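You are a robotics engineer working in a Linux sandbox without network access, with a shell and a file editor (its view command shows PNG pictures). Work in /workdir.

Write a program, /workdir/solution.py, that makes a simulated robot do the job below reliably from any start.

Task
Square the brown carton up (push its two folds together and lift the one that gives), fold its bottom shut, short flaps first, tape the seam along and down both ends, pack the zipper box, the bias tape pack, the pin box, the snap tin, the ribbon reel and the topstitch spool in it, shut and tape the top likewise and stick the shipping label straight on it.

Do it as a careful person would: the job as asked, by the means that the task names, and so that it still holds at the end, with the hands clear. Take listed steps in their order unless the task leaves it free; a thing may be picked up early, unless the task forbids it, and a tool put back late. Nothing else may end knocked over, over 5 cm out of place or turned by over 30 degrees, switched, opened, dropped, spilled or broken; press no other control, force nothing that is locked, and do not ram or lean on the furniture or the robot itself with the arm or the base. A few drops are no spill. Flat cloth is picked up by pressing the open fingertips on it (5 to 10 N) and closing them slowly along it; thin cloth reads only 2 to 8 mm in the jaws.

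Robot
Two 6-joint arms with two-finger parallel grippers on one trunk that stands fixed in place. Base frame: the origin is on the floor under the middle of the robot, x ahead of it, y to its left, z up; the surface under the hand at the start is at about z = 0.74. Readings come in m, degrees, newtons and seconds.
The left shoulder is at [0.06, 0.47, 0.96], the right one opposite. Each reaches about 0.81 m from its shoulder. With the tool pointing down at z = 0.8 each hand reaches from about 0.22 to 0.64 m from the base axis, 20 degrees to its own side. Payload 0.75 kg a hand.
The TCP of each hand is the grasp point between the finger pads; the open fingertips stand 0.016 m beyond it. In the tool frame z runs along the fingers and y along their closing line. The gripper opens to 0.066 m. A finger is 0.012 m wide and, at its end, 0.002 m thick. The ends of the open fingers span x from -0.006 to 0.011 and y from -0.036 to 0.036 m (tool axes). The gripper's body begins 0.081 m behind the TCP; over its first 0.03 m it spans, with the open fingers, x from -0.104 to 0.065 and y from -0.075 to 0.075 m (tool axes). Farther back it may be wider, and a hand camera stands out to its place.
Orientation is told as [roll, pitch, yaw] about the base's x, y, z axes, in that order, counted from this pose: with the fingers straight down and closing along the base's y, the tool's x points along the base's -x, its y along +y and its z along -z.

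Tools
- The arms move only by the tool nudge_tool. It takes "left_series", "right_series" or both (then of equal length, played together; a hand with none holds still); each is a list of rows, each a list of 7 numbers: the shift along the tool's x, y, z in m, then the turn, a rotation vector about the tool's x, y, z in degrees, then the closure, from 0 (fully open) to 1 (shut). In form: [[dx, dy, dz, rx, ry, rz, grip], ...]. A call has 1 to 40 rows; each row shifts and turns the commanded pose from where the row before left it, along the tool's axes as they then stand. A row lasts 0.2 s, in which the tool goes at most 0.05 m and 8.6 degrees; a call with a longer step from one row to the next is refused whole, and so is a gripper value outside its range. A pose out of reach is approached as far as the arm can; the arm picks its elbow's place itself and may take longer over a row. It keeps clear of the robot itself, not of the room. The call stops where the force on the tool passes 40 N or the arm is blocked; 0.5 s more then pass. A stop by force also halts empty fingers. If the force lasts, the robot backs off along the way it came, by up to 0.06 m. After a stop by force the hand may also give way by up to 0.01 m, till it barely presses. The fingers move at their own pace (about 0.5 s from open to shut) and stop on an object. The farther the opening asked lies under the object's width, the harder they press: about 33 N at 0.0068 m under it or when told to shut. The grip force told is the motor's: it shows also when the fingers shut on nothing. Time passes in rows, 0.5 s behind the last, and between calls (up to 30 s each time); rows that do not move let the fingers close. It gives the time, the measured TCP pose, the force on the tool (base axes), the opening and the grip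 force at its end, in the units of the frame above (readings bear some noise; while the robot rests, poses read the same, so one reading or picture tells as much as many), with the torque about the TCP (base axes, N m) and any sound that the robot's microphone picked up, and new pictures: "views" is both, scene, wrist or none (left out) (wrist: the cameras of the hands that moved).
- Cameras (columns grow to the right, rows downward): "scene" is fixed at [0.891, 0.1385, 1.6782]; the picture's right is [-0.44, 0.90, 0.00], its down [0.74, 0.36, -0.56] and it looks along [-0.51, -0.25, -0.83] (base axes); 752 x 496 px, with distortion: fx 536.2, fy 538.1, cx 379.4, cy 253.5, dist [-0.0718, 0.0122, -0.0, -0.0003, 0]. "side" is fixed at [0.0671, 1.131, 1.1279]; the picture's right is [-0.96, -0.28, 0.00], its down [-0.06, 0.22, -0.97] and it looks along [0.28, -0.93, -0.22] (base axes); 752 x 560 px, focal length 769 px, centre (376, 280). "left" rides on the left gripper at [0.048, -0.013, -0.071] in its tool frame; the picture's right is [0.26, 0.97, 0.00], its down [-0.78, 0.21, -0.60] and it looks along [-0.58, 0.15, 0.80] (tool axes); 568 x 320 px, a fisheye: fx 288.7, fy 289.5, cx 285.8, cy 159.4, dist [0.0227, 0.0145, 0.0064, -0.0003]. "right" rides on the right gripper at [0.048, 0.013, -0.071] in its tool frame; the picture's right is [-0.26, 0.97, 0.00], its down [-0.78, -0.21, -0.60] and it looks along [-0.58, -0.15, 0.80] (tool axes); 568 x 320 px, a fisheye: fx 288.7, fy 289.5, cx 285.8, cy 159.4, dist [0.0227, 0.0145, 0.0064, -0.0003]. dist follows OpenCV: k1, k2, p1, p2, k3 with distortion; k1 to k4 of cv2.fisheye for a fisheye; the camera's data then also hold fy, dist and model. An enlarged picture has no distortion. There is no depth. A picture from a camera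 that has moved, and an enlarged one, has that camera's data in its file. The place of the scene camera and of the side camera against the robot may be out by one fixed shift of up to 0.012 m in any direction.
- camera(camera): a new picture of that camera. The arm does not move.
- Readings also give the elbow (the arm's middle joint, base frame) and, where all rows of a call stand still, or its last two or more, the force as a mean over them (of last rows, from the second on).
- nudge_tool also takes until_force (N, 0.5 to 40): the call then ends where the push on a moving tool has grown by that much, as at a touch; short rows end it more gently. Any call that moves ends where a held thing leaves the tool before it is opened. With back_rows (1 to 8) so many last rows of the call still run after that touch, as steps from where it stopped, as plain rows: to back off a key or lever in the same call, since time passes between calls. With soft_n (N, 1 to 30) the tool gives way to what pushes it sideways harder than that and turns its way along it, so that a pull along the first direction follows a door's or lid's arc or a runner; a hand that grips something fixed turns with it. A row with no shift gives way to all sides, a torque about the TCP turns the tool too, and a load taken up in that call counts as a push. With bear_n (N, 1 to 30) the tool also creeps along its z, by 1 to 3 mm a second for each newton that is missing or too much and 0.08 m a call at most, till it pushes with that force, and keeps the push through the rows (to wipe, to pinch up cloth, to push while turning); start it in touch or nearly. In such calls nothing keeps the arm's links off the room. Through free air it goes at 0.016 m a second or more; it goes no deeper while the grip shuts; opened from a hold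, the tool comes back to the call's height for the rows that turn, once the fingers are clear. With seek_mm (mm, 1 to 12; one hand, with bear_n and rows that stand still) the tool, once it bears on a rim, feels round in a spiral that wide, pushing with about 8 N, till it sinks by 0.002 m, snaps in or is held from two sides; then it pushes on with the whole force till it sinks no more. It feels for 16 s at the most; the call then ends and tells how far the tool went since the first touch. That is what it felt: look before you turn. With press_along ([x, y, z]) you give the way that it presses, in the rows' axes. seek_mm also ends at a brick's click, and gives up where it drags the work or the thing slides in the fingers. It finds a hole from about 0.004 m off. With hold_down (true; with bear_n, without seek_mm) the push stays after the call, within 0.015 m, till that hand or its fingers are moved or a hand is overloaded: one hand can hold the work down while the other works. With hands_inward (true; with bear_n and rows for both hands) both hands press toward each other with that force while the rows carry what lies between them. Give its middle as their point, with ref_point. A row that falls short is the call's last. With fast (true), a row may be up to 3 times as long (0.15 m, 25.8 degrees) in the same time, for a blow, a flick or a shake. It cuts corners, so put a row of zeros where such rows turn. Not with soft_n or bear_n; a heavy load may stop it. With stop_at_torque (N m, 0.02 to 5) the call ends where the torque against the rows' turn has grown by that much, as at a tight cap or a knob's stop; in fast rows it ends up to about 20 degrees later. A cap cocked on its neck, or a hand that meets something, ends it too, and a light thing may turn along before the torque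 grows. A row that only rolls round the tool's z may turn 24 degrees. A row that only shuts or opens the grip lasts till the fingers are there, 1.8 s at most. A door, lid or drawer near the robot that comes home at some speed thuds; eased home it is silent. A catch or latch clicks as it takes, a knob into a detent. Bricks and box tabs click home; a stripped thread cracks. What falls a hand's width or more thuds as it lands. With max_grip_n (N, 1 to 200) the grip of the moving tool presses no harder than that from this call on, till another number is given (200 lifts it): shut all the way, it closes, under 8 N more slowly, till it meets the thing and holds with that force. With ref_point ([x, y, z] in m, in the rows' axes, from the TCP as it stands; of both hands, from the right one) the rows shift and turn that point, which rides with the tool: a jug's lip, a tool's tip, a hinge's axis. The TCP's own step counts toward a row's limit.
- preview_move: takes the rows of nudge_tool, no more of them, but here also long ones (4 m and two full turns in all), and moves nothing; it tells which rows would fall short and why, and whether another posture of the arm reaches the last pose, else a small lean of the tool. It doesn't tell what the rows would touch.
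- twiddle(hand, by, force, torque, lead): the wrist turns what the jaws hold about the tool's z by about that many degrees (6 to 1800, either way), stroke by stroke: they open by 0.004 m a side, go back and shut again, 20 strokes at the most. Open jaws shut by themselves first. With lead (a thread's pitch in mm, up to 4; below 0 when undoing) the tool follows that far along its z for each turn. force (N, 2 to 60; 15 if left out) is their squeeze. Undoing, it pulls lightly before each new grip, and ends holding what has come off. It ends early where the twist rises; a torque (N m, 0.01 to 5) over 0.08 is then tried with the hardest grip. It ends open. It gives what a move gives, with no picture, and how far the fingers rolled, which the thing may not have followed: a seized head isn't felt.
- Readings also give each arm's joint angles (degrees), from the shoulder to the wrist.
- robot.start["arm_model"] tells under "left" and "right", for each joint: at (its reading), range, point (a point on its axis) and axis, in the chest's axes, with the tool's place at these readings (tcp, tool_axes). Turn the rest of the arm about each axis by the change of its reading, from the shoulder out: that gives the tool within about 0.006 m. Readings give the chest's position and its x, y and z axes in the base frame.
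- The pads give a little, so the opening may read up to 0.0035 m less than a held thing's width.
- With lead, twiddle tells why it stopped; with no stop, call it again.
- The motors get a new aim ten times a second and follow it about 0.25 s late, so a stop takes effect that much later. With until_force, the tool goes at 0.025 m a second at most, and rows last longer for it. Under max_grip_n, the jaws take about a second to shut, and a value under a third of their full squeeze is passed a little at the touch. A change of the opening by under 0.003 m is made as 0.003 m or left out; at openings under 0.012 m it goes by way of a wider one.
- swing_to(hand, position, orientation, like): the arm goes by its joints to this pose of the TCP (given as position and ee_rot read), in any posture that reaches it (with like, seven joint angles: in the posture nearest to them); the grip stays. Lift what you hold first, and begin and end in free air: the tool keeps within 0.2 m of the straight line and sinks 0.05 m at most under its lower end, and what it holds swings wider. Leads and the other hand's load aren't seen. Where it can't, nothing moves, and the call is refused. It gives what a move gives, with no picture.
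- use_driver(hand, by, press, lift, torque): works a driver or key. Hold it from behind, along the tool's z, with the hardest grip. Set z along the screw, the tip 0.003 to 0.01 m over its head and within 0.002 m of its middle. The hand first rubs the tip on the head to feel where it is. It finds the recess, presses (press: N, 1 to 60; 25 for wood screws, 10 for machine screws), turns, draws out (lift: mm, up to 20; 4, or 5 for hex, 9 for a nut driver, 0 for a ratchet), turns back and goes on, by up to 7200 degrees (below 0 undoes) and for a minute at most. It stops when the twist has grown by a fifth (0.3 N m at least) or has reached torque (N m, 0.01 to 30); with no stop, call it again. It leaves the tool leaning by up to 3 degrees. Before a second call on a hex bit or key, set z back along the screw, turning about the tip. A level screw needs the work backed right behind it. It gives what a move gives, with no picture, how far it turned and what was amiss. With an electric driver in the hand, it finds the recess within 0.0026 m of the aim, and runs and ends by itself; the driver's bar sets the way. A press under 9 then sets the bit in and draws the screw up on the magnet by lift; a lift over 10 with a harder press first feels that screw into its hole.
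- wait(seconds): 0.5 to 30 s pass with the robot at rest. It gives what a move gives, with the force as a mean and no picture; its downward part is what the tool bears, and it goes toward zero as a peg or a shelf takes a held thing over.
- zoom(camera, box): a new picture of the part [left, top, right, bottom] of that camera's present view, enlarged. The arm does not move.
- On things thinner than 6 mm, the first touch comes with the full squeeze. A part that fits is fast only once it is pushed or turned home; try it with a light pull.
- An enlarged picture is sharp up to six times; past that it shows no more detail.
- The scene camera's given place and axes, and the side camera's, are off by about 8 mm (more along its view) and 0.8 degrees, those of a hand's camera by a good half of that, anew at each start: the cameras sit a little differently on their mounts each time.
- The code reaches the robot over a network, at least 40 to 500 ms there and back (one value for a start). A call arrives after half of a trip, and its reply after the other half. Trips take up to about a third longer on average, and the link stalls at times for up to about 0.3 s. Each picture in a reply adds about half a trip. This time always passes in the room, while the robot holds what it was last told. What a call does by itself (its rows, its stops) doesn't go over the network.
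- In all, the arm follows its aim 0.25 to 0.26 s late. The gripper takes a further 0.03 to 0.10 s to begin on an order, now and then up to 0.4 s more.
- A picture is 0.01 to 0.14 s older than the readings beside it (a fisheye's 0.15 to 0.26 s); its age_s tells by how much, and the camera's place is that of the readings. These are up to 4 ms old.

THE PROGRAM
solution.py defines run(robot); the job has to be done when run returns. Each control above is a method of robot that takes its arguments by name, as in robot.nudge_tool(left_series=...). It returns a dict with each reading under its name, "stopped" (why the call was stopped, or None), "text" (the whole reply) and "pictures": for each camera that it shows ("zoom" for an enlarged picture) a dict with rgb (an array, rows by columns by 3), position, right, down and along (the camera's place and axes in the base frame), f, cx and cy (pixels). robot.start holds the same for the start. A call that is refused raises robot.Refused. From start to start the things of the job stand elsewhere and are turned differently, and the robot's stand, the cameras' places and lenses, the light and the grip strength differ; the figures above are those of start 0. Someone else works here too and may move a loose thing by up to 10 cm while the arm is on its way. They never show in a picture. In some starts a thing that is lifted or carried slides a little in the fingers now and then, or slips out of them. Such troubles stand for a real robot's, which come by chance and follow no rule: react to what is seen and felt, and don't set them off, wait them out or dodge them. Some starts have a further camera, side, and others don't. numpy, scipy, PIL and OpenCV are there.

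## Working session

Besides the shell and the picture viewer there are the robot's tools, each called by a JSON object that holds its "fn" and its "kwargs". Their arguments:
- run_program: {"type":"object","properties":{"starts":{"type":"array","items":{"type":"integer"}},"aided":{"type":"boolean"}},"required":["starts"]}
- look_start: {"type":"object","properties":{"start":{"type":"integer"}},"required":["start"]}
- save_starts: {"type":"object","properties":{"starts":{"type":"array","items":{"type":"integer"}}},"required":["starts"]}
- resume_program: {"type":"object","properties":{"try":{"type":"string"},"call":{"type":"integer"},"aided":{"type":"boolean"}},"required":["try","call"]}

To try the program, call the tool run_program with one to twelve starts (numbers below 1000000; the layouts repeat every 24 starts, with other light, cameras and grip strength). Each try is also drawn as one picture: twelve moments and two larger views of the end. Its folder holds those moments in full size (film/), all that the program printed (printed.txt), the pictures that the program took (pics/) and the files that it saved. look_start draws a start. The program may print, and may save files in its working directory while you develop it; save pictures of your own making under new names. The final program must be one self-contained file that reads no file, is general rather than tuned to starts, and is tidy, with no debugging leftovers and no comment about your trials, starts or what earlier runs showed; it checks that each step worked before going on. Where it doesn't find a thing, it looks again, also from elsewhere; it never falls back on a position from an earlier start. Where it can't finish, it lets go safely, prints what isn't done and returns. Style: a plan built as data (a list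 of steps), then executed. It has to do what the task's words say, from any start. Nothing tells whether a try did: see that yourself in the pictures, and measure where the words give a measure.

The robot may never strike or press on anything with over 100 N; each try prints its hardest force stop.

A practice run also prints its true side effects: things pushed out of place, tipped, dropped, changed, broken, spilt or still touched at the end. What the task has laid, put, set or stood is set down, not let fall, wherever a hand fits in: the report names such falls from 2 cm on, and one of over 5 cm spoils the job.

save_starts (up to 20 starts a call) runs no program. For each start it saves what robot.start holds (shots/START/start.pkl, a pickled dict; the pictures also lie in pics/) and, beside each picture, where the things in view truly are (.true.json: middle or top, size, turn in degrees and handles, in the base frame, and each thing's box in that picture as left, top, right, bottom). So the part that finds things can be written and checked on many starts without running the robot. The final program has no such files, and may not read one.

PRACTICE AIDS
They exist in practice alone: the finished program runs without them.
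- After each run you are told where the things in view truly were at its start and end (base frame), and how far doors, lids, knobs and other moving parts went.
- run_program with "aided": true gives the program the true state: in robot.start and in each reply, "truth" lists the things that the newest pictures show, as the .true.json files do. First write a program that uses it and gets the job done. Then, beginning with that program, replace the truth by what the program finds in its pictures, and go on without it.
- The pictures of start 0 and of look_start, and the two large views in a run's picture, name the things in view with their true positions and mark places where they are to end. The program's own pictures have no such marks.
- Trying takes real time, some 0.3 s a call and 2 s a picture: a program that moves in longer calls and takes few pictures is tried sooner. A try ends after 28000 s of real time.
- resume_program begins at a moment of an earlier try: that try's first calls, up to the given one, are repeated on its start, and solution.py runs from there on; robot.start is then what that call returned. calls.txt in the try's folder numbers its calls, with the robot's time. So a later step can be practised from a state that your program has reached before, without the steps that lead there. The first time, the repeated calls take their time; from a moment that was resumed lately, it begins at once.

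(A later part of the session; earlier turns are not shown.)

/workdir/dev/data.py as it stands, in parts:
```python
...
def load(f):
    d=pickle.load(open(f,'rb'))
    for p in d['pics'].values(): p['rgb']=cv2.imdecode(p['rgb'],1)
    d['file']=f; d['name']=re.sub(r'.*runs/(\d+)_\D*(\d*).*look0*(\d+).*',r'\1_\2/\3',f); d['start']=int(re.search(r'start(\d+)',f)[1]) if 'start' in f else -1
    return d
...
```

```bash
cd /workdir/runs; echo 2; sed -n 57,135p 084_start2/log.txt | cut -c1-170 | sed -e 's/  */ /g'; echo 6;  sed -n 225,292p 084_start6/log.txt | cut -c1-150 | sed -e 's/  */ /g'
```

```text
2
== lay_tape [] call 235 t=472
 [237] roller guess 117,0,30 seen 101,-3,29 s0.66 aside 0 w 21.6 true 108,-5,30
 NOTE 240 heard: rip
 [241] dab 0.000 -0.041 lag 0.027 w 0.0219: read 140,2,-46 true 134,-8,-51 carton -3,-5,136 0
 NOTE 244 heard: rip
 [245] dab 0.000 -0.028 lag 0.026 w 0.0219: read 139,2,-34 true 134,-11,-40 carton -3,-5,136 0
 [249] dab 0.000 -0.014 lag 0.026 w 0.0219: read 139,3,-20 true 134,-11,-26 carton -3,-5,136 0
 NOTE 252 heard: rip
 [253] dab 0.000 0.000 lag 0.025 w 0.0219: read 138,3,-5 true 134,-10,-12 carton -3,-5,136 0
 NOTE 256 heard: rip
 [257] dab 0.000 0.014 lag 0.015 w 0.0219: read 128,3,15 true 123,-12,11 carton -3,-5,136 0
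 [260] roller guess 117,0,35 seen 120,-4,38 s0.65 aside 2 w 21.9 true 112,-8,29
 [263] roller guess 114,0,12 seen 159,-6,14 s0.59 aside 4 w 21.6 true 105,-9,12
 NOTE 264 heard: rip
 [265] roller guess 81,0,12 seen 69,-6,13 s0.73 aside 9 w 21.9 true 68,-13,12
 NOTE 266 heard: rip
 [267] roller guess 57,0,12 seen 45,-7,12 s0.71 aside 13 w 21.6 true 45,-10,12
 NOTE 268 heard: rip
 [269] roller guess 30,0,12 seen 41,0,13 s0.41 aside 18 w 21.6 true 24,-6,12
 NOTE 272 heard: rip, rip
 [273] three quarters: read -38,32,2 true -18,-14,13 carton -3,-4,136 0
 NOTE 274 heard: rip
 [275] end: read -127,29,-3 true -109,-21,13 carton -3,-4,136 0
 NOTE 276 heard: snap
 [279] dab 0.000 0.010 lag 0.012 w 0.0221: read -124,28,2 true -129,-25,-9 carton 7,-5,136 2
 [281] dab 0.006 0.010 lag 0.011 w 0.0221: read -117,27,2 true -124,-31,-9 carton 14,-6,136 3
 [283] dab 0.013 0.010 lag 0.008 w 0.0221: read -107,27,1 true -114,-32,-10 carton 23,-2,136 5
 [287] dab 0.000 -0.004 lag -0.000 w 0.0221: read -112,27,-14 true -120,-31,-24 carton 23,-2,136 5
 [289] dab 0.010 -0.004 lag 0.004 w 0.0221: read -106,26,-13 true -114,-32,-24 carton 23,-2,136 5
 [291] dab 0.020 -0.004 lag 0.008 w 0.0221: read -100,25,-12 true -108,-32,-24 carton 27,-1,136 7
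 [295] dab 0.000 -0.018 lag -0.000 w 0.0221: read -112,26,-25 true -120,-31,-37 carton 27,-1,136 7
 [297] dab 0.010 -0.018 lag 0.000 w 0.0221: read -102,26,-25 true -111,-31,-37 carton 27,-1,136 7
 [299] dab 0.020 -0.018 lag 0.009 w 0.0221: read -101,26,-26 true -109,-32,-37 carton 27,-1,136 7
 [303] dab 0.000 -0.032 lag -0.001 w 0.0221: read -111,27,-40 true -120,-31,-50 carton 27,-1,136 7
 [305] dab 0.010 -0.032 lag -0.001 w 0.0221: read -101,27,-39 true -110,-31,-50 carton 27,-1,136 7
 [307] dab 0.020 -0.032 lag 0.009 w 0.0221: read -101,27,-39 true -108,-32,-51 carton 28,0,136 7
 [311] dab 0.000 -0.044 lag -0.001 w 0.0221: read -111,26,-52 true -119,-32,-63 carton 28,0,136 7
 [313] dab 0.010 -0.044 lag -0.001 w 0.0221: read -101,27,-53 true -110,-31,-63 carton 28,0,136 7
 [315] dab 0.020 -0.044 lag 0.009 w 0.0221: read -101,28,-53 true -108,-31,-64 carton 28,0,136 7
 [319] dab 0.000 0.010 lag -0.001 w 0.0221: read -111,27,2 true -120,-31,-11 carton 28,0,136 7
 [321] dab 0.010 0.010 lag -0.000 w 0.0221: read -102,26,2 true -110,-31,-11 carton 28,0,136 7
 [323] dab 0.020 0.010 lag 0.009 w 0.0221: read -101,27,1 true -109,-31,-11 carton 28,0,136 7
 [327] dab 0.000 -0.004 lag -0.000 w 0.0221: read -112,26,-12 true -120,-31,-23 carton 28,0,136 7
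 [329] dab 0.010 -0.004 lag -0.001 w 0.0221: read -101,27,-13 true -110,-30,-26 carton 28,0,136 7
 [331] dab 0.020 -0.004 lag 0.009 w 0.0221: read -101,26,-11 true -108,-31,-24 carton 28,0,136 7
 [335] dab 0.000 -0.018 lag -0.001 w 0.0221: read -111,26,-25 true -120,-31,-36 carton 28,0,136 7
 [337] dab 0.010 -0.018 lag -0.001 w 0.0221: read -101,26,-25 true -110,-31,-36 carton 28,0,136 7
 [339] dab 0.020 -0.018 lag 0.009 w 0.0221: read -101,27,-26 true -108,-31,-37 carton 28,0,136 7
 [343] dab 0.000 -0.032 lag -0.002 w 0.0221: read -110,26,-40 true -120,-31,-53 carton 28,0,136 7
 [345] dab 0.010 -0.032 lag -0.001 w 0.0221: read -101,26,-40 true -109,-32,-50 carton 28,0,136 7
 [347] dab 0.020 -0.032 lag 0.008 w 0.0221: read -100,26,-39 true -108,-31,-50 carton 29,-1,136 7
 [351] dab 0.000 -0.044 lag -0.002 w 0.0221: read -110,27,-51 true -118,-31,-62 carton 29,-1,136 7
 [353] dab 0.010 -0.044 lag -0.002 w 0.0221: read -100,26,-51 true -108,-31,-62 carton 29,-1,136 7
 [355] dab 0.020 -0.044 lag 0.009 w 0.0221: read -101,27,-50 true -109,-30,-62 carton 29,-1,136 7
== return_gun [] call 358 t=611
 [366] tape gun 468,-592,12 moved 5,2,0 s0.70 err 6,1,0 z 740 tilt 0
== check_tape [] call 366 t=640
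 [369] carton 456,-177,-40 sh 88 fl 89,90,89,90 q0.77/354 err 5,0,0 sh 88 fl 90,90,90,92 
 tape [ 0. -0. 0.1 0.9 1. 1. 0.9 0.9 1. 1. 0.9 1. ] legs [0.35 0.38 0.4 ] [-0. 0.01 0.01]
Setback in "check tape": the tape has gaps
 SETBACK 372 Setback the tape has gaps [1037, 1030, 972]
== fold_long_flaps [] call 374 t=654
 [377] carton 456,-176,-40 sh 88 fl 88,84,89,89 q0.79/362 err 6,0,0 sh 88 fl 90,90,90,92 
 [380] both held: l e=2,3,19 F=4,-6,5 w=0.0 r e=3,5,21 F=-4,-1,18 w=0.0 [380] T carton(394,-238,876 yaw -40.0 tilt 90) bb=90 fb=90 lb=91 lw=87 rb=90 rw=87
 [382] carton 445,-163,-40 sh 89 fl 91,90,89,90 q0.89/190 err -7,10,0 sh 88 fl 90,90,90,92 
 [388] carton 456,-175,-40 sh 88 fl 88,90,89,90 q0.72/297 err 5,1,0 sh 88 fl 90,90,90,92 
== take_gun [] call 388 t=685
 [390] tape gun 469,-591,12 moved 0,0,0 s0.80
== lay_tape [] call 398 t=720
 [400] roller guess 114,0,30 seen 96,-2,30 s0.67 aside 0 w 21.6 true 108,-4,29
 NOTE 403 heard: rip
 [404] dab 0.000 -0.041 lag 0.024 w 0.0221: read 137,-3,-45 true 133,-9,-52 carton -3,-4,136 -0
 NOTE 407 heard: rip
 [408] dab 0.000 -0.028 lag 0.022 w 0.0223: read 135,-2,-29 true 133,-6,-38 carton -3,-6,136 -1
 [412] dab 0.000 -0.014 lag 0.022 w 0.0223: read 135,-1,-17 true 133,-7,-29 carton -3,-6,136 -1
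 [414] dab 0.002 -0.014 lag 0.023 w 0.0225: read 134,-2,-16 true 132,-7,-30 carton -3,-6,136 -1
 NOTE 417 heard: rip
 [418] dab 0.000 0.000 lag 0.020 w 0.0225: read 133,-2,-4 true 132,-6,-18 carton -3,-6,136 -1
 [422] dab 0.000 0.014 lag 0.020 w 0.0225: read 133,0,9 true 133,-4,-8 carton -4,-6,136 -1
6
== lay_tape [] call 684 t=1356
 [686] roller guess 117,0,35 seen 100,3,37 s0.66 aside 0 w 21.8 true 112,2,36
 NOTE 689 heard: rip, snap, rip
 [690] dab 0.000 -0.041 lag 0.019 w 0.0222: read 132,-3,-46 true 129,1,-54 carton -8,-1,52 1
 NOTE 693 heard: snap, rip
 [694] dab 0.000 -0.028 lag 0.019 w 0.0222: read 132,-2,-30 true 129,3,-39 carton -8,-1,52 1
 [698] dab 0.000 -0.014 lag 0.020 w 0.0222: read 133,-2,-16 true 130,3,-27 carton -8,-1,52 1
 NOTE 701 heard: rip
 [702] dab 0.000 0.000 lag 0.020 w 0.0222: read 133,-3,-3 true 129,1,-14 carton -8,-1,52 1
 NOTE 704 heard: snap
 NOTE 705 heard: rip
 [706] dab 0.000 0.014 lag 0.018 w 0.0281: read 131,-3,7 true 128,6,-88 carton -8,-1,52 1
 NOTE 707 heard: rip
 NOTE 708 heard: snap
 NOTE 709 heard: rip
 [711] roller guess 112,0,12 seen 107,8,10 s0.50 aside -2 w 24.2 true 53,5,14
 [713] roller guess 97,0,12 seen 93,8,11 s0.49 aside -7 w 24.2 true 46,5,13
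 NOTE 714 heard: rip, rip
 [715] roller guess 55,0,12 seen 61,6,9 s0.37 aside -13 w 26.9 true -23,18,12
 [717] roller guess 22,0,12 seen 17,16,12 s0.35 aside -17 w 25.0 true -24,11,13
 NOTE 720 heard: rip
 [721] three quarters: read -38,-11,1 true 32,21,12 carton -8,-1,52 1
 [723] end: read -129,-13,-6 true -58,18,13 carton -8,-1,52 1
 [727] dab 0.000 0.010 lag -0.002 w 0.0218: read -110,-15,14 true -78,14,13 carton -8,-1,52 1
 [729] dab 0.010 0.010 lag -0.001 w 0.0218: read -101,-16,13 true -69,14,13 carton -8,-1,52 1
 [731] dab 0.020 0.010 lag -0.002 w 0.0218: read -90,-16,13 true -59,14,13 carton -8,-1,52 1
 [735] dab 0.000 -0.004 lag -0.003 w 0.0218: read -109,-11,11 true -78,17,13 carton -8,-1,52 1
 [737] dab 0.010 -0.004 lag -0.003 w 0.0218: read -99,-11,10 true -68,17,12 carton -8,-1,52 1
 [739] dab 0.020 -0.004 lag -0.002 w 0.0218: read -90,-11,10 true -59,16,12 carton -8,-1,52 1
 [743] dab 0.000 -0.018 lag -0.003 w 0.0226: read -109,-12,0 true -72,15,11 carton -8,-1,52 1
 [747] dab 0.000 -0.032 lag -0.003 w 0.0226: read -109,-10,-4 true -70,16,12 carton -8,-1,52 1
 [749] dab 0.010 -0.032 lag -0.002 w 0.0230: read -100,-10,-4 true -60,15,14 carton -8,-1,52 1
 [753] dab 0.000 -0.044 lag -0.004 w 0.0234: read -108,-11,-10 true -65,16,11 carton -8,-1,52 1
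 NOTE 755 heard: snap
 [757] dab 0.000 0.010 lag -0.003 w 0.0218: read -109,-16,22 true -78,13,20 carton -8,-1,52 1
 [759] dab 0.010 0.010 lag -0.001 w 0.0218: read -101,-13,16 true -70,15,11 carton -8,-1,52 1
 [761] dab 0.020 0.010 lag -0.001 w 0.0218: read -91,-14,15 true -60,16,11 carton -8,-1,52 1
 [765] dab 0.000 -0.004 lag -0.002 w 0.0218: read -110,-13,12 true -78,16,12 carton -8,-1,52 1
 [767] dab 0.010 -0.004 lag -0.003 w 0.0218: read -99,-11,11 true -67,18,10 carton -8,-1,52 1
 [769] dab 0.020 -0.004 lag -0.002 w 0.0218: read -90,-12,11 true -56,16,11 carton -8,-1,52 1
 [773] dab 0.000 -0.018 lag -0.005 w 0.0226: read -107,-11,0 true -69,16,12 carton -8,-1,52 1
 [775] dab 0.010 -0.018 lag -0.004 w 0.0226: read -98,-13,0 true -60,14,13 carton -8,-1,52 1
 [777] dab 0.020 -0.018 lag -0.003 w 0.0226: read -89,-13,0 true -50,16,13 carton -8,-1,52 1
 [781] dab 0.000 -0.032 lag -0.005 w 0.0226: read -107,-9,-2 true -68,18,12 carton -8,-1,52 1
 [783] dab 0.010 -0.032 lag -0.002 w 0.0226: read -100,-11,-3 true -60,17,14 carton -8,-1,52 1
 [785] dab 0.020 -0.032 lag -0.004 w 0.0226: read -88,-10,-3 true -48,17,14 carton -8,-1,52 1
 [789] dab 0.000 -0.044 lag -0.003 w 0.0238: read -109,-13,-13 true -64,16,11 carton -8,-1,52 1
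 [791] dab 0.010 -0.044 lag 0.000 w 0.0238: read -102,-13,-14 true -57,16,12 carton -8,-1,52 1
 [793] dab 0.020 -0.044 lag -0.002 w 0.0238: read -90,-14,-14 true -45,15,12 carton -8,-1,52 1
== return_gun [] call 796 t=1495
 NOTE 797 heard: thud
 STOP 797 stopped in row 19 (right hand): the held thing left the tool; the commanded pose is now the measured one
Setback in "return gun": stopped in row 19 (right hand): the held thing left the tool; the commanded pose is now the measured one
 SETBACK 797 Setback stopped in row 19 (right hand): the held thing left the tool; the comm [1037, 1030, 862]
== fold_long_flaps [] call 801 t=1506
 [804] carton 437,-158,-47 sh 92 fl 89,89,88,85 q0.86/292 err 6,-6,-2 sh 92 fl 90,90,90,91 zip(-23,-32,41 t6) bia(-36,-26,17 t6) pin(22,-38,18 t7) s
 [807] both held: l e=4,0,20 F=-1,6,13 w=0.4 r e=6,5,18 F=-6,-3,17 w=0.0 [807] T carton(492,-89,792 yaw -45.0 tilt 90) bt=90 ft=90 lt=91 lw=87 rt
 [809] carton 438,-156,-46 sh 90 fl 89,90,88,90 q0.83/100 err 5,-3,-1 sh 92 fl 90,90,90,91 zip(-20,-34,41 t6) bia(-34,-28,17 t6) pin(25,-40,18 t7) s
 [815] carton 440,-159,-46 sh 92 fl 90,90,85,90 q0.76/344 err 6,-7,-1 sh 92 fl 90,90,90,91 zip(-23,-33,41 t6) bia(-36,-27,17 t6) pin(23,-38,18 t7) s
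== take_gun [] call 815 t=1537
 [817] tape gun None moved none s0.02
 [819] tape gun None moved none s0.02
 [821] tape gun None moved none s0.24
 [823] tape gun None moved none s0.10
 [825] tape gun None moved none s0.14
Setback in "take gun": the tape gun is nowhere to be seen
 SETBACK 825 Setback the tape gun is nowhere to be seen [1037, 1030, 850, 814, 808, 164]
== fold_long_flaps [] call 828 t=1561
```

```bash
cd /workdir; cat dev/t_tilt.py; python3 dev/t_tilt.py 084_start13 084_start2 084_start5 084_start21 084_start1 084_start4 084_start10 084_start6 084_start11 084_start18 2>&1 | cut -c1-220 | head -50
```

```text
import sys,glob,pickle,re; sys.path.insert(0,'/workdir/dev')
from harness import *
class B: pass
for run in sys.argv[1:]:
    L=open(f'/workdir/runs/{run}/log.txt').read().split('\n'); out=[]; n=0
    for l in L+['== lay_tape']:
        if l.startswith('== lay_tape'):
            if out: print(run[:3]+'/'+run[9:],' | '.join(out)); out=[]
        if l.strip().startswith('tape ['): out.append(''.join('#' if float(v)>.2 else '.' for v in re.findall(r'[-\d.]+',l.split(']')[0])))
        m=re.match(r' +\[(\d+)\] (roller guess|three|end:|half)',l)
        if not m: continue
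        d=pickle.load(open(f'/workdir/runs/{run}/look{int(m[1]):04d}.pkl','rb'))
        if 'red tape gun' not in d['T']: continue
        b=B(); b.T=d['Tall']; b.Tnow=d['T']; a=d['arms']['right']
        g,G=gun_true(b,a['R']@GUN_TO_TOOL); tc=truth_carton(b.T); F=Frame((*tc[0][:2],TABLE),b.T['brown carton']['yaw'])
        F=Frame(F.origin,-47+wrap(F.yaw+47,180))
        ro=F.local(g+G@GUN_ROLLER); gr=F.local(g+G@GUN_GRIP)
        if ro[0]<.06 or not out: out.append('x%d g%d r%d'%(ro[0]*1e3,gr[1]*1e3,ro[1]*1e3))
084/13 x115 g4 r-3 | x37 g0 r-4 | x26 g0 r-6 | x-22 g11 r-1 | x-110 g11 r-2 | ############
084/13 x110 g3 r-5 | x57 g0 r9 | x23 g0 r-3 | x14 g0 r-3 | x-17 g5 r-4 | x-107 g5 r-5 | ############
084/2 x108 g2 r-4 | x45 g6 r-9 | x24 g6 r-6 | x-15 g9 r-10 | x-106 g10 r-17 | ...#########
084/2 x107 g4 r-4 | x44 g-2 r-8 | x23 g0 r-5 | x-24 g3 r-2 | x-109 g1 r-4
084/2 x106 g6 r1
084/5 x113 g1 r0 | x43 g3 r-5 | x25 g5 r-3 | x-18 g7 r0 | x-102 g7 r-3 | ############
084/21 x110 g6 r0 | x45 g6 r2 | x29 g5 r0 | x-27 g7 r1 | x-110 g6 r0 | ############
084/21 x111 g10 r2 | x50 g11 r2 | x25 g10 r1 | x-26 g13 r5 | x-105 g11 r0 | ############
084/1 x116 g13 r0 | x58 g0 r0 | x31 g0 r-5 | x22 g2 r-3 | x-11 g6 r-1 | x-101 g6 r-5 | ############
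084/1 x110 g9 r11 | x39 g1 r-2 | x25 g1 r-3 | x-15 g1 r-6 | x-103 g0 r-10 | ############
084/4 x110 g12 r3 | x47 g7 r2 | x28 g6 r0 | x-17 g10 r3 | x-99 g11 r0 | ############
084/10 x113 g8 r0 | x49 g4 r0 | x28 g4 r-2 | x-25 g7 r0 | x-104 g7 r-4 | ############
084/10 x111 g10 r3 | x51 g8 r4 | x34 g6 r0 | x-13 g11 r2 | x-98 g11 r1 | ############
084/6 x113 g-2 r5 | x48 g1 r-6 | x31 g2 r-3 | x-16 g3 r-6 | x-100 g4 r-9 | ############
084/6 x111 g4 r1 | x52 g27 r4 | x45 g24 r4 | x-23 g27 r18 | x-24 g27 r11 | x40 g31 r21 | x-49 g32 r20
084/11 x112 g8 r1 | x48 g5 r0 | x27 g5 r0 | x-16 g10 r2 | x-100 g11 r0 | ############
084/18 x114 g6 r0 | x47 g5 r0 | x32 g5 r0 | x-17 g13 r2 | x-100 g15 r3 | ############
084/18 x113 g3 r3 | x52 g9 r1 | x29 g11 r-1 | x-24 g16 r4 | x-107 g18 r5 | ############
```

```bash
cd /workdir/runs; for k in 13 2 5 21 1 4 10 6 11 18; do awk '/== lay_tape/{printf "\n'$k': "; p=1} /== return_gun/{p=0} p' 084_start$k/log.txt | sed -E -e 's/.*roller guess.*seen [-0-9]*,([-0-9]*),.*aside ([-0-9]*) w.*true ([-0-9]*),([-0-9]*),.*/[\3: s\1 a\2 t\4]/' -e 's/.*(three quarters|end): read [-0-9]*,([-0-9]*),.*true ([-0-9]*),([-0-9]*),.*/{\3: r\2 t\4}/' -e 's/.*dab.* true [-0-9]*,([-0-9]*),.*/d\1/' -e 's/.*heard: //' -e 's/rip,? ?/+/g' -e 's/snap,? ?/X/g' -e 's/== lay.*//' | tr '\n' ' ' | sed -e "s/ $k:/\n$k:/g" | cut -c1-330; echo; done;  sed -n 163,200p 084_start2/log.txt | cut -c1-150 | sed -e 's/  */ /g' | grep -v dab
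```

```text
13:  [115: s-1 a0 t-3] d-3 d-3 + d-3 d-3 + d-2 d0 d-1 d0 + d3 + [109: s12 a1 t12] + [70: s-3 a-7 t9] + [38: s-1 a-5 t-5] + [26: s-4 a-4 t-7] ++ {-23: r18 t-1} ++ {-111: r15 t-2} + d-5 + + d-5 + d-5 + d-5 d-7 d-4 d-5 X 
13:  [110: s-2 a0 t-5] +X+ d3 X+ d3 + d5 d3 d8 + d6 + [85: s10 a1 t13] + [58: s4 a-5 t10] + [24: s-4 a-8 t-4] + [14: s-3 a-5 t-3] + {-16: r10 t-4} +++ {-106: r6 t-6} + d4 d5 d3 d2 d2 d1 d0 d0 + d0 d-1 d0 X+ d-1 X 


2:  [108: s-3 a0 t-5] + d-8 + d-11 d-11 + d-10 + d-12 [112: s-4 a2 t-8] [105: s-6 a4 t-9] + [68: s-6 a9 t-13] + [45: s-7 a13 t-10] + [24: s0 a18 t-6] ++ {-18: r32 t-14} + {-109: r29 t-21} X d-25 d-31 d-32 d-31 d-32 d-32 d-31 d-31 d-32 d-31 d-31 d-32 d-32 d-31 d-31 d-31 d-31 d-31 d-31 d-30 d-31 d-31 d-31 d-31 d-31 d-32 d-31 d-31 
2:  [108: s-2 a0 t-4] + d-9 + d-6 d-7 d-7 + d-6 d-4 d-7 [122: s8 a1 t9] + [109: s4 a-4 t1] + [69: s-1 a-7 t-10] + [45: s-5 a-6 t-8] + [24: s-7 a-2 t-5] ++ {-28: r22 t-8} ++ {-114: r19 t-8} d-16 d-19 d-18 + d-18 + d-18 + d-19 d-17 d-19 d-21 X 
2:  [106: s2 a0 t2] + + d-17 d-16 d-16 d-16 + +    STOP 527 stopped in row 5 (right hand): the force on the tool passed its limit at 40 N (the readings are from after the stop); the commanded pose is now the measured one Setback in "lay tape": stopped in row 5 (right hand): the force on the tool passed its limit at 40 N (the rea


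5:  [114: s1 a0 t-1] + d1 d2 + d2 + d3 d4 d2 d-1 + d0 + d2 d1 d2 + d1 [124: s0 a0 t-1] + [109: s-1 a0 t-3] + [72: s-4 a0 t-19] + [44: s-3 a3 t-6] + [25: s-1 a5 t-3] ++ {-19: r18 t4} ++ {-103: r14 t0} + + d-5 + d-5 + d-8 d-5 d-7 d-7 d-7 X 


21:  [111: s1 a0 t1] + d-3 + d-2 d-5 + d-5 + d-3 [117: s-1 a0 t-3] [109: s-1 a0 t-3] + [93: s-3 a1 t49] + [46: s0 a3 t2] + [29: s-1 a3 t0] ++ {-33: r18 t1} ++ {-116: r15 t-2} d-4 d-4 d-3 + d-7 + d-6 + d-6 d-8 d-8 d-8 X 
21:  [112: s3 a0 t2] +X+ d-1 X+ d-1 d-2 + d-5 + d-5 [115: s-5 a-2 t-7] [112: s0 a1 t1] + [82: s-1 a1 t31] + [50: s1 a1 t2] + [25: s1 a0 t2] ++ {-34: r17 t2} ++ {-113: r11 t-3} + d-4 d-4 + d-6 + d-9 X+ d-10 X 


1:  [116: s3 a0 t1] + d-1 + d0 d0 + d-2 + d9 [115: s8 a-2 t9] [110: s7 a-9 t6] + [59: s-4 a-14 t0] ++ [31: s-3 a-11 t-6] [23: s-3 a-8 t-3] + {-14: r7 t1} ++ {-105: r4 t-3} + + d-3 d-5 d-6 d-8 + d-7 d-9 d-6 d-7 d-8 d-9 d-9 d-8 + d-8 d-9 d-7 d-8 d-9 + d-8 d-7 d-8 d-7 d-10 d-8 d-6 X 
1:  [111: s10 a0 t11] +X+ d4 X+ d1 + d2 + d1 + d0 + [93: s-1 a-8 t0] + [67: s-3 a-7 t-6] + [40: s-4 a-5 t-3] + [26: s-6 a-2 t-4] ++ {-20: r6 t-8} +++ {-108: r3 t-13} + d-3 + d-2 d-3 d-4 d-4 d-6 d-6 + d-6 d-7 X+ d-6 X 


4:  [110: s3 a0 t4] + d-5 + d-3 d-4 + d-4 + d-2 [114: s1 a-2 t-4] [105: s-1 a-3 t-2] + [69: s-2 a-2 t2] + [47: s2 a-1 t3] + [29: s-1 a-2 t0] + {-21: r12 t3} ++ {-103: r9 t0} + + d2 d1 d2 d2 d1 d-1 + d0 d0 + d2 d-1 d0 d0 X 


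10:  [114: s1 a0 t1] + d-1 + d-1 d3 + d-1 + d1 [119: s3 a-1 t1] [109: s0 a-3 t-1] ++ [94: s-1 a-3 t-54] + [49: s-1 a-3 t0] + [29: s-2 a-2 t-2] +++ {-32: r12 t2} ++ {-111: r10 t-4} + d-4 + d-6 d-7 d-6 d-6 d-7 + d-8 d-7 d-7 d-7 X 
10:  [111: s2 a0 t3] +X+ d-3 X+ d-4 + d-6 + d-6 d-6 [117: s-2 a-1 t0] + [115: s0 a0 t1] ++ [82: s-1 a0 t-32] + [51: s1 a0 t5] + [34: s1 a0 t1] + {-19: r14 t1} ++ {-104: r12 t1} + + d1 + d-1 d-3 d-4 X+ d-5 d-4 + d-6 X 


6:  [114: s4 a0 t6] + d8 + d6 d2 + d3 + d-4 [119: s-4 a-3 t-6] [106: s-5 a0 t-8] + [76: s-11 a3 t-26] + [49: s-7 a11 t-6] + [32: s2 a16 t-4] ++ {-23: r28 t-4} ++ {-106: r25 t-8} + d-2 d-4 d-8 X + d-9 + d-11 + d-10 d-12 d-15 d-14 X 
6:  [112: s3 a0 t2] +X+ d1 X+ d3 d3 + d1 X + d6 + X + [53: s8 a-2 t5] [46: s8 a-7 t5] ++ [-23: s6 a-13 t18] [-24: s16 a-17 t11] + {32: r-11 t21} {-58: r-13 t18} d14 d14 d14 d17 d17 d16 d15 d16 d15 d16 X d13 d15 d16 d16 d18 d16 d16 d14 d16 d18 d17 d17 d16 d16 d15 


11:  [112: s0 a0 t1] + d-5 + d-3 d-5 + d-5 + d-5 [112: s1 a0 t-1] [108: s0 a0 t-2] + [91: s-2 a0 t49] + [49: s1 a0 t0] + [27: s-1 a0 t0] + {-23: r12 t1} ++ {-107: r9 t-1} + + d-3 + d-3 d-2 d-3 + d-3 d-3 d-4 X 


18:  [115: s2 a0 t0] + d-8 + d-8 d-8 + d-8 + d-9 [117: s-1 a-1 t-3] [111: s3 a0 t-2] + [75: s-3 a-3 t8] + [47: s0 a-1 t1] + [32: s-1 a-1 t-1] + {-22: r17 t-3} ++ {-105: r14 t-3} + + d-6 + d-5 d-6 d-8 d-8 d-8 + d-7 d-7 d-8 d-7 X 
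18:  [113: s4 a0 t4] +X+ d-8 X+ d-9 + d-9 + d-12 + d-12 [117: s-7 a-3 t-8] [113: s3 a2 t-4] ++ [77: s-5 a0 t-3] + [53: s-1 a3 t2] + [29: s-1 a4 t-1] ++ {-27: r23 t-2} ++ {-111: r21 t-2} d-4 d-4 d-2 X + d-4 + d-7 + d-8 X+ d-9 X 

== return_gun [] call 473 t=818
 [481] tape gun 464,-594,11 moved 0,0,0 s0.80 err 6,1,0 z 740 tilt 0
== check_tape [] call 481 t=848
 [484] carton 484,-195,-34 sh 88 fl 89,90,89,90 q0.72/340 err 5,1,0 sh 88 fl 90,90,90,91 
Setback in "check tape": the right arm does not reach [ 0.678 -0.506 1.013]
 SETBACK 484 Setback the right arm does not reach [ 0.678 -0.506 1.013] [1037, 1030, 961, 96]
== fold_long_flaps [] call 486 t=858
 [489] carton 485,-194,-34 sh 88 fl 108,115,104,122 q0.82/357 err 7,1,0 sh 88 fl 90,90,90,91 
 [492] both held: l e=-9,19,19 F=0,2,13 w=0.0 r e=6,3,20 F=-4,-3,19 w=0.0 [492] T carton(432,-270,876 yaw -33.0 tilt 90) bb=90 fb=90 lb=91 lw=87 
 [494] carton 490,-198,-33 sh 90 fl 88,90,87,90 q0.90/197 err 8,1,0 sh 88 fl 90,90,90,91 
 [500] carton 486,-199,-34 sh 88 fl 89,91,90,90 q0.68/314 err 4,2,0 sh 88 fl 90,90,90,91 
== take_gun [] call 500 t=884
 [502] tape gun 464,-595,11 moved 0,-1,0 s0.80
== lay_tape [] call 510 t=919
 [512] roller guess 115,0,30 seen 100,2,30 s0.69 aside 0 w 21.6 true 106,2,29
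 NOTE 513 heard: rip
 NOTE 514 heard: rip
 NOTE 525 heard: rip
 NOTE 527 heard: rip
 STOP 527 stopped in row 5 (right hand): the force on the tool passed its limit at 40 N (the readings are from after the stop); the commanded pose i
Setback in "lay tape": stopped in row 5 (right hand): the force on the tool passed its limit at 40 N (the readings are from after the stop); the comma
 SETBACK 527 Setback stopped in row 5 (right hand): the force on the tool passed its limit [1037, 1030, 934, 922, 907]
 STOP 528 stopped in row 5 (right hand): the arm was blocked; the commanded pose is now the measured one
 SETBACK in let_go 528 Setback stopped in row 5 (right hand): the arm was blocked; the commanded pose [1018]
 STOP 529 stopped in row 5 (right hand): the arm was blocked; the commanded pose is now the measured one
 SETBACK in let_go 529 Setback stopped in row 5 (right hand): the arm was blocked; the commanded pose [1018]
== fold_long_flaps [] call 529 t=942
 NOTE 530 right hand out of reach, approached as far as the arm can: row 18 (row 18: the arm can't take that pose from this posture; short by 0.009 
 NOTE 530 heard: snap
 [533] carton 471,-195,-35 sh 88 fl 88,91,88,90 q0.72/115 err 5,1,0 sh 88 fl 90,90,90,91 
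 [536] both held: read -150,-61,38 true ? carton 0,-4,136 0
 [538] carton 461,-188,-35 sh 89 fl 77,90,77,90 q0.90/220 err -7,10,0 sh 88 fl 90,90,90,91 
 [544] carton 473,-199,-35 sh 88 fl 88,90,89,90 q0.69/303 err 5,0,0 sh 88 fl 90,90,90,91 
== take_gun [] call 544 t=974
```

```bash
cd /workdir; sed -n 1,135p dev/sight.py; grep -h -o "w 0\.02[0-9]*" runs/084_start{13,2,5,21,1,4,10,11,18}/log.txt runs/083*/log.txt | sort | uniq -c | tail -8; sed -n 8,24p runs/084_start18/log.txt | cut -c1-160;  sed -n 14,30p runs/084_start21/log.txt | cut -c1-160
```

```text
from core import *
import cv2

# ---------------------------------------------------------------- pictures

# Hue, its tolerance, and the saturations between which a pixel comes to count as of that colour.
COLOURS = {'brown': (30, 16, 0.14, 0.34), 'orange': (26, 14, 0.55, 0.75), 'red': (0, 14, 0.3, 0.55),
           'yellow': (49, 11, 0.5, 0.7), 'green': (128, 28, 0.2, 0.4), 'blue': (213, 16, 0.25, 0.45),
           'purple': (277, 28, 0.2, 0.4), 'wood': (36, 20, 0.05, 0.15)}


class Picture:
    """A picture with its camera's place and axes, white-balanced on the grey table."""

    def __init__(self, data):
        self.data = data
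        self.place, self.axes = np.array(data['position']), np.c_[data['right'], data['down'], data['along']]
        self.focus, self.centre = vec(data['f'], data.get('fy', data['f'])), vec(data['cx'], data['cy'])
        rgb = cv2.GaussianBlur(data['rgb'].astype(np.float32), (0, 0), 0.7)
        self.clear = np.pad(np.ones(np.array(rgb.shape[:2]) - 4, np.float32), 2)
        sample = rgb[::3, ::3].reshape(-1, 3)
        grey = sample[(sample.min(axis=1) > 60) & (sample.min(axis=1) > 0.8 * sample.max(axis=1))]
        if len(grey) > 300:
            rgb *= 150 / np.median(grey) / np.median(grey / grey.mean(axis=1, keepdims=True), axis=0)
        self.tones = np.log(rgb + 25)
        self.hue, saturation, self.value = cv2.split(cv2.cvtColor(rgb, cv2.COLOR_RGB2HSV))
        self.saturation = saturation * self.value / (self.value + 6)
        self.richness, self.shares = np.log((rgb[..., 0] + 6) / (rgb[..., 2] + 6)), {}

    def share(self, colour):
        """For each pixel, how surely it has this colour."""
        if colour not in self.shares:
            if colour in COLOURS:
                hue, tolerance, low, high = COLOURS[colour]
                share = (np.clip(2.5 - 2 * np.abs(wrap(self.hue - hue)) / tolerance, 0, 1)
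                         * np.clip((self.saturation - low) / (high - low), 0, 1) * np.clip(self.value / 10 - 1.2, 0, 1))
            elif colour == 'dark':
                share = np.clip((110 - self.value) / 35, 0, 1)
            elif colour == 'bright':
                share = self.share('white') * np.clip(self.value / 150 - 0.5, 0, 1)
            else:
                share = np.clip(3 - self.saturation / 0.1, 0, 1) * np.clip(self.value / 30 - 2, 0, 1)
            self.shares[colour] = share.astype(np.float32)
        return self.shares[colour]

    def patches(self, colour):
        """The outlines of the patches of a colour."""
        mask = cv2.morphologyEx(np.uint8(self.share(colour) * self.clear > 0.5), cv2.MORPH_CLOSE, np.ones((3, 3)))
        outlines = cv2.findContours(mask, cv2.RETR_EXTERNAL, cv2.CHAIN_APPROX_NONE)[0]
        return [outline[:, 0] for outline in outlines if len(outline) > 14]

    def hide(self, points):
        """Leaves out the part of the picture that these points span."""
        points = points[(points - self.place) @ self.axes[:, 2] > -0.02]
        if len(points):
            outline = cv2.convexHull(np.int32(self.project(points).clip(-999, 1999)))
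            cv2.fillConvexPoly(self.clear, outline, 0)
            cv2.polylines(self.clear, [outline], True, 0, 7)

    def shows(self, point):
        pixel = self.project(point)
        return (pixel > -10).all() and (pixel < np.array(self.clear.shape[::-1]) + 10).all()

    def project(self, points, nudge=None):
        """Pixels of points; a nudge turns (degrees) and shifts the camera."""
        place, axes = self.pose(nudge)
        q = (points - place) @ axes
        aside = np.hypot(q[..., 0], q[..., 1]) + 1e-9
        return self.centre + self.focus * q[..., :2] * (self.spread(np.arctan2(aside, q[..., 2])) / aside)[..., None]

    def pose(self, nudge=None):
        return (self.place, self.axes) if nudge is None else (self.place + nudge[3:], rot(nudge[:3]) @ self.axes)

    def spread(self, angle):
        """How far from the picture's middle, in focal lengths, the lens puts a ray at this angle to its axis."""
        k = self.data.get('dist', (0, 0))
        if self.data.get('model') == 'fisheye':
            return angle * np.polyval([*k[::-1], 1], angle ** 2)
        radius = np.tan(np.minimum(angle, 1.0))
        return radius * np.polyval([k[1], k[0], 1], radius ** 2)

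    def on_level(self, pixels, height):
        """Where the rays of pixels meet a level plane."""
        q = (np.asarray(pixels, float) - self.centre) / self.focus
        radius, angles = np.linalg.norm(q, axis=-1, keepdims=True) + 1e-9, np.linspace(0, 1.3, 200)
        angle = np.interp(radius, self.spread(angles), angles)
        rays = np.concatenate([q / radius * np.sin(angle), np.cos(angle)], axis=-1) @ self.axes.T
        return self.place + rays * (height - self.place[2]) / np.minimum(rays[..., 2:], -1e-3)

    @staticmethod
    def read(image, pixels):
        grid = np.float32(pixels).reshape(len(pixels), -1, 2)
        return cv2.remap(image, grid, None, cv2.INTER_LINEAR).reshape(*pixels.shape[:-1], *image.shape[2:])


# ---------------------------------------------------------------- fitting shapes to pictures

class Solid:
    """A convex body of one colour between two rings of corners. `rims` tells how much its inner edges count."""

    def __init__(self, lower, upper, colour, rims=0.0, weight=1.0):
        self.colour, self.rims, self.weight, self.round = colour, rims, weight, len(lower) > 4
        self.corners = np.vstack([lower, upper])
        each = np.arange(len(lower))
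        ahead, count = np.roll(each, -1), len(lower)
        sides = np.cross(lower[ahead] - lower, upper - lower)
        self.normals = np.vstack([sides / np.linalg.norm(sides, axis=1, keepdims=True), Z, -Z])
        self.offsets = (self.corners @ self.normals.T).max(axis=0)
        self.starts, self.ends = np.vstack([upper, lower, lower]), np.vstack([upper[ahead], lower[ahead], upper])
        self.faces = np.c_[np.tile(each, 3), np.r_[[count] * count, [count + 1] * count, np.roll(each, 1)]]
        self.sharp = np.arange(3 * count) < (2 * count if self.round else 12)

    def edges(self, eye, spacing):
        """Points on the edges seen from an eye, their directions, and whether they are on the outline."""
        facing = (self.normals @ eye > self.offsets)[self.faces].sum(axis=1)
        chosen = np.flatnonzero((facing == 1) | (facing == 2) & self.sharp & (self.rims > 0))
        ways = self.ends - self.starts
        counts = np.int32(np.round(np.linalg.norm(ways[chosen], axis=1) / spacing) + self.round * 0.5).clip(self.round)
        index = np.repeat(chosen, counts)
        shares = np.concatenate([(np.arange(count) + 0.5) / count for count in counts] + [[]])
        return self.starts[index] + ways[index] * shares[:, None], ways[index], facing[index] == 1

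    def crossing(self, eye, points):
        """Where the rays from an eye enter the solid, as shares of the way to points; infinite if they miss."""
        slope = (points - eye) @ self.normals.T
        share = (self.offsets - self.normals @ eye) / np.where(np.abs(slope) < 1e-12, 1e-12, slope)
        enter, leave = np.where(slope < 0, share, 0).max(axis=1), np.where(slope >= 0, share, np.inf).min(axis=1)
        return np.where(enter < leave, enter, np.inf)


def oblong(length, width):
    return np.array([(x * length / 2, y * width / 2, 0) for x, y in ((1, 1), (-1, 1), (-1, -1), (1, -1))])


def prism(ring, height, colour, middle=(0, 0, 0), **options):
      2 w 0.0260
      4 w 0.0262
      1 w 0.0264
      1 w 0.0266
      1 w 0.0267
      3 w 0.0269
     10 w 0.0270
      1 w 0.0272
   SETBACK  18 Setback not found: bias tape pack [1037, 1030, 114]
== survey [] call 20 t=44
   [29] flat 433,-104 -89 sh 2 q0.86/421 err 6,1,1 sh 2.0 tilt 0
   layout zip:2,3,0 bia:1,1,0 pin:3,0,0 sna:4,2,0 rib:4,3,0 top:3,4,0 tap:10,0,0 lab:2,5,0
   [32] flat 434,-102 -89 sh 2 q0.86/297 err 7,3,1 sh 2.0 tilt 0
== clear_table [] call 32 t=65
   [35] pin box 304,143,28 moved 4,1,0 s0.79 err 7,1,0 z 740 tilt 0
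   [37] pin box 304,144,29 moved 0,1,0 s0.94 err 7,2,1 z 740 tilt 0
      shut 0.0450
   STOP 44 stopped in row 4 (left hand): the force on the tool passed its limit at 55 N (the readings are from after the stop); the commanded pose is now the me
Setback in "clear table": stopped in row 4 (left hand): the force on the tool passed its limit at 55 N (the readings are from after the stop); the commanded pos
   SETBACK  44 Setback stopped in row 4 (left hand): the force on the tool passed its limit a [1037, 1030, 339, 323, 277, 262]
   STOP 45 stopped in row 1 (left hand): the force on the tool changed by as much as was asked; the commanded pose now lies on the row's line, as far along as t
== clear_table [] call 49 t=97
   [52] pin box None moved none s0.01 err none z 740 tilt 0
   [56] pin box 359,440,-1 moved None s0.68 err 2,3,0 z 740 tilt 0
   [58] pin box 361,440,-1 moved 3,0,0 s0.87 err 4,3,0 z 740 tilt 0
   [37] ribbon reel 659,111,80 moved -6,6,0 s0.68 err 6,0,0 z 740 tilt 0
   [39] ribbon reel 660,112,82 moved 1,1,0 s0.72 err 7,1,0 z 740 tilt 0
      shut 0.0000
      missed 0.0000
   [45] ribbon reel 658,125,80 moved -2,14,0 s0.71 err 5,0,0 z 740 tilt 0
   [47] ribbon reel 661,126,82 moved 3,0,0 s0.65 err 8,1,0 z 740 tilt 0
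   STOP 49 stopped in row 1 (left hand): the force on the tool passed its limit at 40 N (the readings are from after the stop); the commanded pose is now the me
Setback in "clear table": stopped in row 1 (left hand): the force on the tool passed its limit at 40 N (the readings are from after the stop); the commanded pos
   SETBACK  49 Setback stopped in row 1 (left hand): the force on the tool passed its limit a [1037, 1030, 339, 323, 271, 252, 237]
   STOP 50 stopped in row 2 (left hand): the force on the tool changed by as much as was asked; the commanded pose now lies on the row's line, as far along as t
== clear_table [] call 54 t=102
   [57] ribbon reel 659,125,81 moved -3,-1,0 s0.76 err 6,0,0 z 740 tilt 0
   [59] ribbon reel 660,126,80 moved 2,0,0 s0.66 err 7,1,0 z 740 tilt 0
      shut 0.0000
      missed 0.0000
   [65] ribbon reel 656,132,78 moved -4,7,0 s0.67 err 5,0,0 z 740 tilt 0
   [67] ribbon reel 658,133,79 moved 2,0,0 s0.64 err 7,1,0 z 740 tilt 0
```

```bash
cd /workdir; export OMP_NUM_THREADS=1; cat > /tmp/wb.py <<'E'
import sys,pickle,glob,cv2,numpy as np
for k in (4,13,2,5,21,1,20,10,6,11,18,19):
  for cam in ('left','right'):
    out=[];n=0;miss=0
    fs=sorted(glob.glob(f'/workdir/runs/084_start{k}/look*.pkl'))
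    for f in fs[:4]+fs[4::3]:
        d=pickle.load(open(f,'rb'))
        if cam not in d['pics']: continue
        rgb=cv2.GaussianBlur(cv2.imdecode(d['pics'][cam]['rgb'],1).astype(np.float32),(0,0),.7); s=rgb[::3,::3].reshape(-1,3)
        b=s[s.min(1)>60]; r=b.min(1)/b.max(1); g=b[r>.8]; n+=1
        if len(g)>300: m=np.median(g/g.mean(1,keepdims=True),0); out.append((m[0]/m[2],len(g),np.median(g),np.quantile(r,.8)))
        else: miss+=1
    o=np.array(out) if out else np.zeros((1,4)); print(k,cam,'n',n,'miss',miss,'R/B',np.quantile(o[:,0],(0,.5,1)).round(2),'cnt',np.quantile(o[:,1],(0,.5,1)).round(),'lum',np.quantile(o[:,2],(0,.5,1)).round(),'r80',np.median(o[:,3]).round(2))
E
python3 /tmp/wb.py; for k in 13 1 2; do grep -o "dab.* w 0\.02[0-9]*" runs/084_start$k/log.txt | awk '{w=$NF; if(NR>1 && w-p>0.0015) printf "%s->%s ",p,w; p=w}'; echo; done
```

```text
4 left n 20 miss 2 R/B [1.17 1.2  1.22] cnt [ 301. 5473. 9744.] lum [117. 150. 174.] r80 0.83
4 right n 27 miss 27 R/B [0. 0. 0.] cnt [0. 0. 0.] lum [0. 0. 0.] r80 0.0
13 left n 25 miss 0 R/B [1.08 1.1  1.22] cnt [ 1273.  7395. 11835.] lum [116. 170. 217.] r80 0.92
13 right n 23 miss 0 R/B [1.09 1.12 1.16] cnt [ 3263.  7527. 11865.] lum [127. 164. 182.] r80 0.9
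2 left n 15 miss 0 R/B [1.07 1.1  1.2 ] cnt [2593. 7365. 9228.] lum [ 87. 135. 159.] r80 0.93
2 right n 14 miss 0 R/B [1.03 1.04 1.11] cnt [ 6841.  9024. 13745.] lum [115. 143. 168.] r80 0.97
5 left n 28 miss 0 R/B [1.09 1.11 1.2 ] cnt [1523. 7262. 9804.] lum [129. 165. 193.] r80 0.91
5 right n 23 miss 0 R/B [1.03 1.06 1.14] cnt [ 4639.  8944. 12581.] lum [112. 146. 169.] r80 0.95
21 left n 25 miss 0 R/B [1.1  1.12 1.18] cnt [ 1107.  6040. 11189.] lum [172. 199. 215.] r80 0.9
21 right n 23 miss 0 R/B [1.1  1.13 1.15] cnt [3699. 6979. 9571.] lum [148. 163. 193.] r80 0.89
1 left n 26 miss 0 R/B [1.12 1.15 1.22] cnt [ 608. 5896. 9691.] lum [ 98. 154. 187.] r80 0.88
1 right n 25 miss 0 R/B [1.15 1.16 1.2 ] cnt [1533. 6822. 9198.] lum [115. 148. 162.] r80 0.87
20 left n 12 miss 0 R/B [1.11 1.14 1.17] cnt [2673. 7303. 8164.] lum [127. 146. 169.] r80 0.89
20 right n 11 miss 1 R/B [1.19 1.19 1.2 ] cnt [4108. 6473. 7347.] lum [112. 150. 168.] r80 0.84
10 left n 30 miss 0 R/B [1.09 1.11 1.22] cnt [  481.  7743. 10948.] lum [101. 137. 167.] r80 0.91
10 right n 24 miss 0 R/B [1.06 1.08 1.16] cnt [ 4234.  7757. 11498.] lum [103. 126. 138.] r80 0.94
6 left n 29 miss 3 R/B [1.16 1.19 1.22] cnt [ 649. 5472. 9769.] lum [143. 164. 187.] r80 0.84
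6 right n 26 miss 0 R/B [1.11 1.15 1.16] cnt [ 3647.  7598. 12196.] lum [137. 163. 183.] r80 0.88
11 left n 24 miss 1 R/B [1.15 1.16 1.21] cnt [ 335. 5224. 9320.] lum [174. 194. 231.] r80 0.86
11 right n 20 miss 0 R/B [1.21 1.23 1.24] cnt [ 497. 2737. 4851.] lum [152. 175. 196.] r80 0.81
18 left n 30 miss 0 R/B [1.1  1.12 1.22] cnt [  628.  5954. 10639.] lum [121. 149. 164.] r80 0.9
18 right n 25 miss 0 R/B [1.2  1.21 1.22] cnt [1663. 5394. 6907.] lum [106. 132. 158.] r80 0.83
19 left n 10 miss 0 R/B [1.04 1.08 1.2 ] cnt [3718. 8238. 9530.] lum [ 91. 140. 160.] r80 0.95
19 right n 11 miss 0 R/B [1.08 1.09 1.12] cnt [ 4171.  8605. 12298.] lum [118. 142. 163.] r80 0.93

0.0218->0.0245 
```

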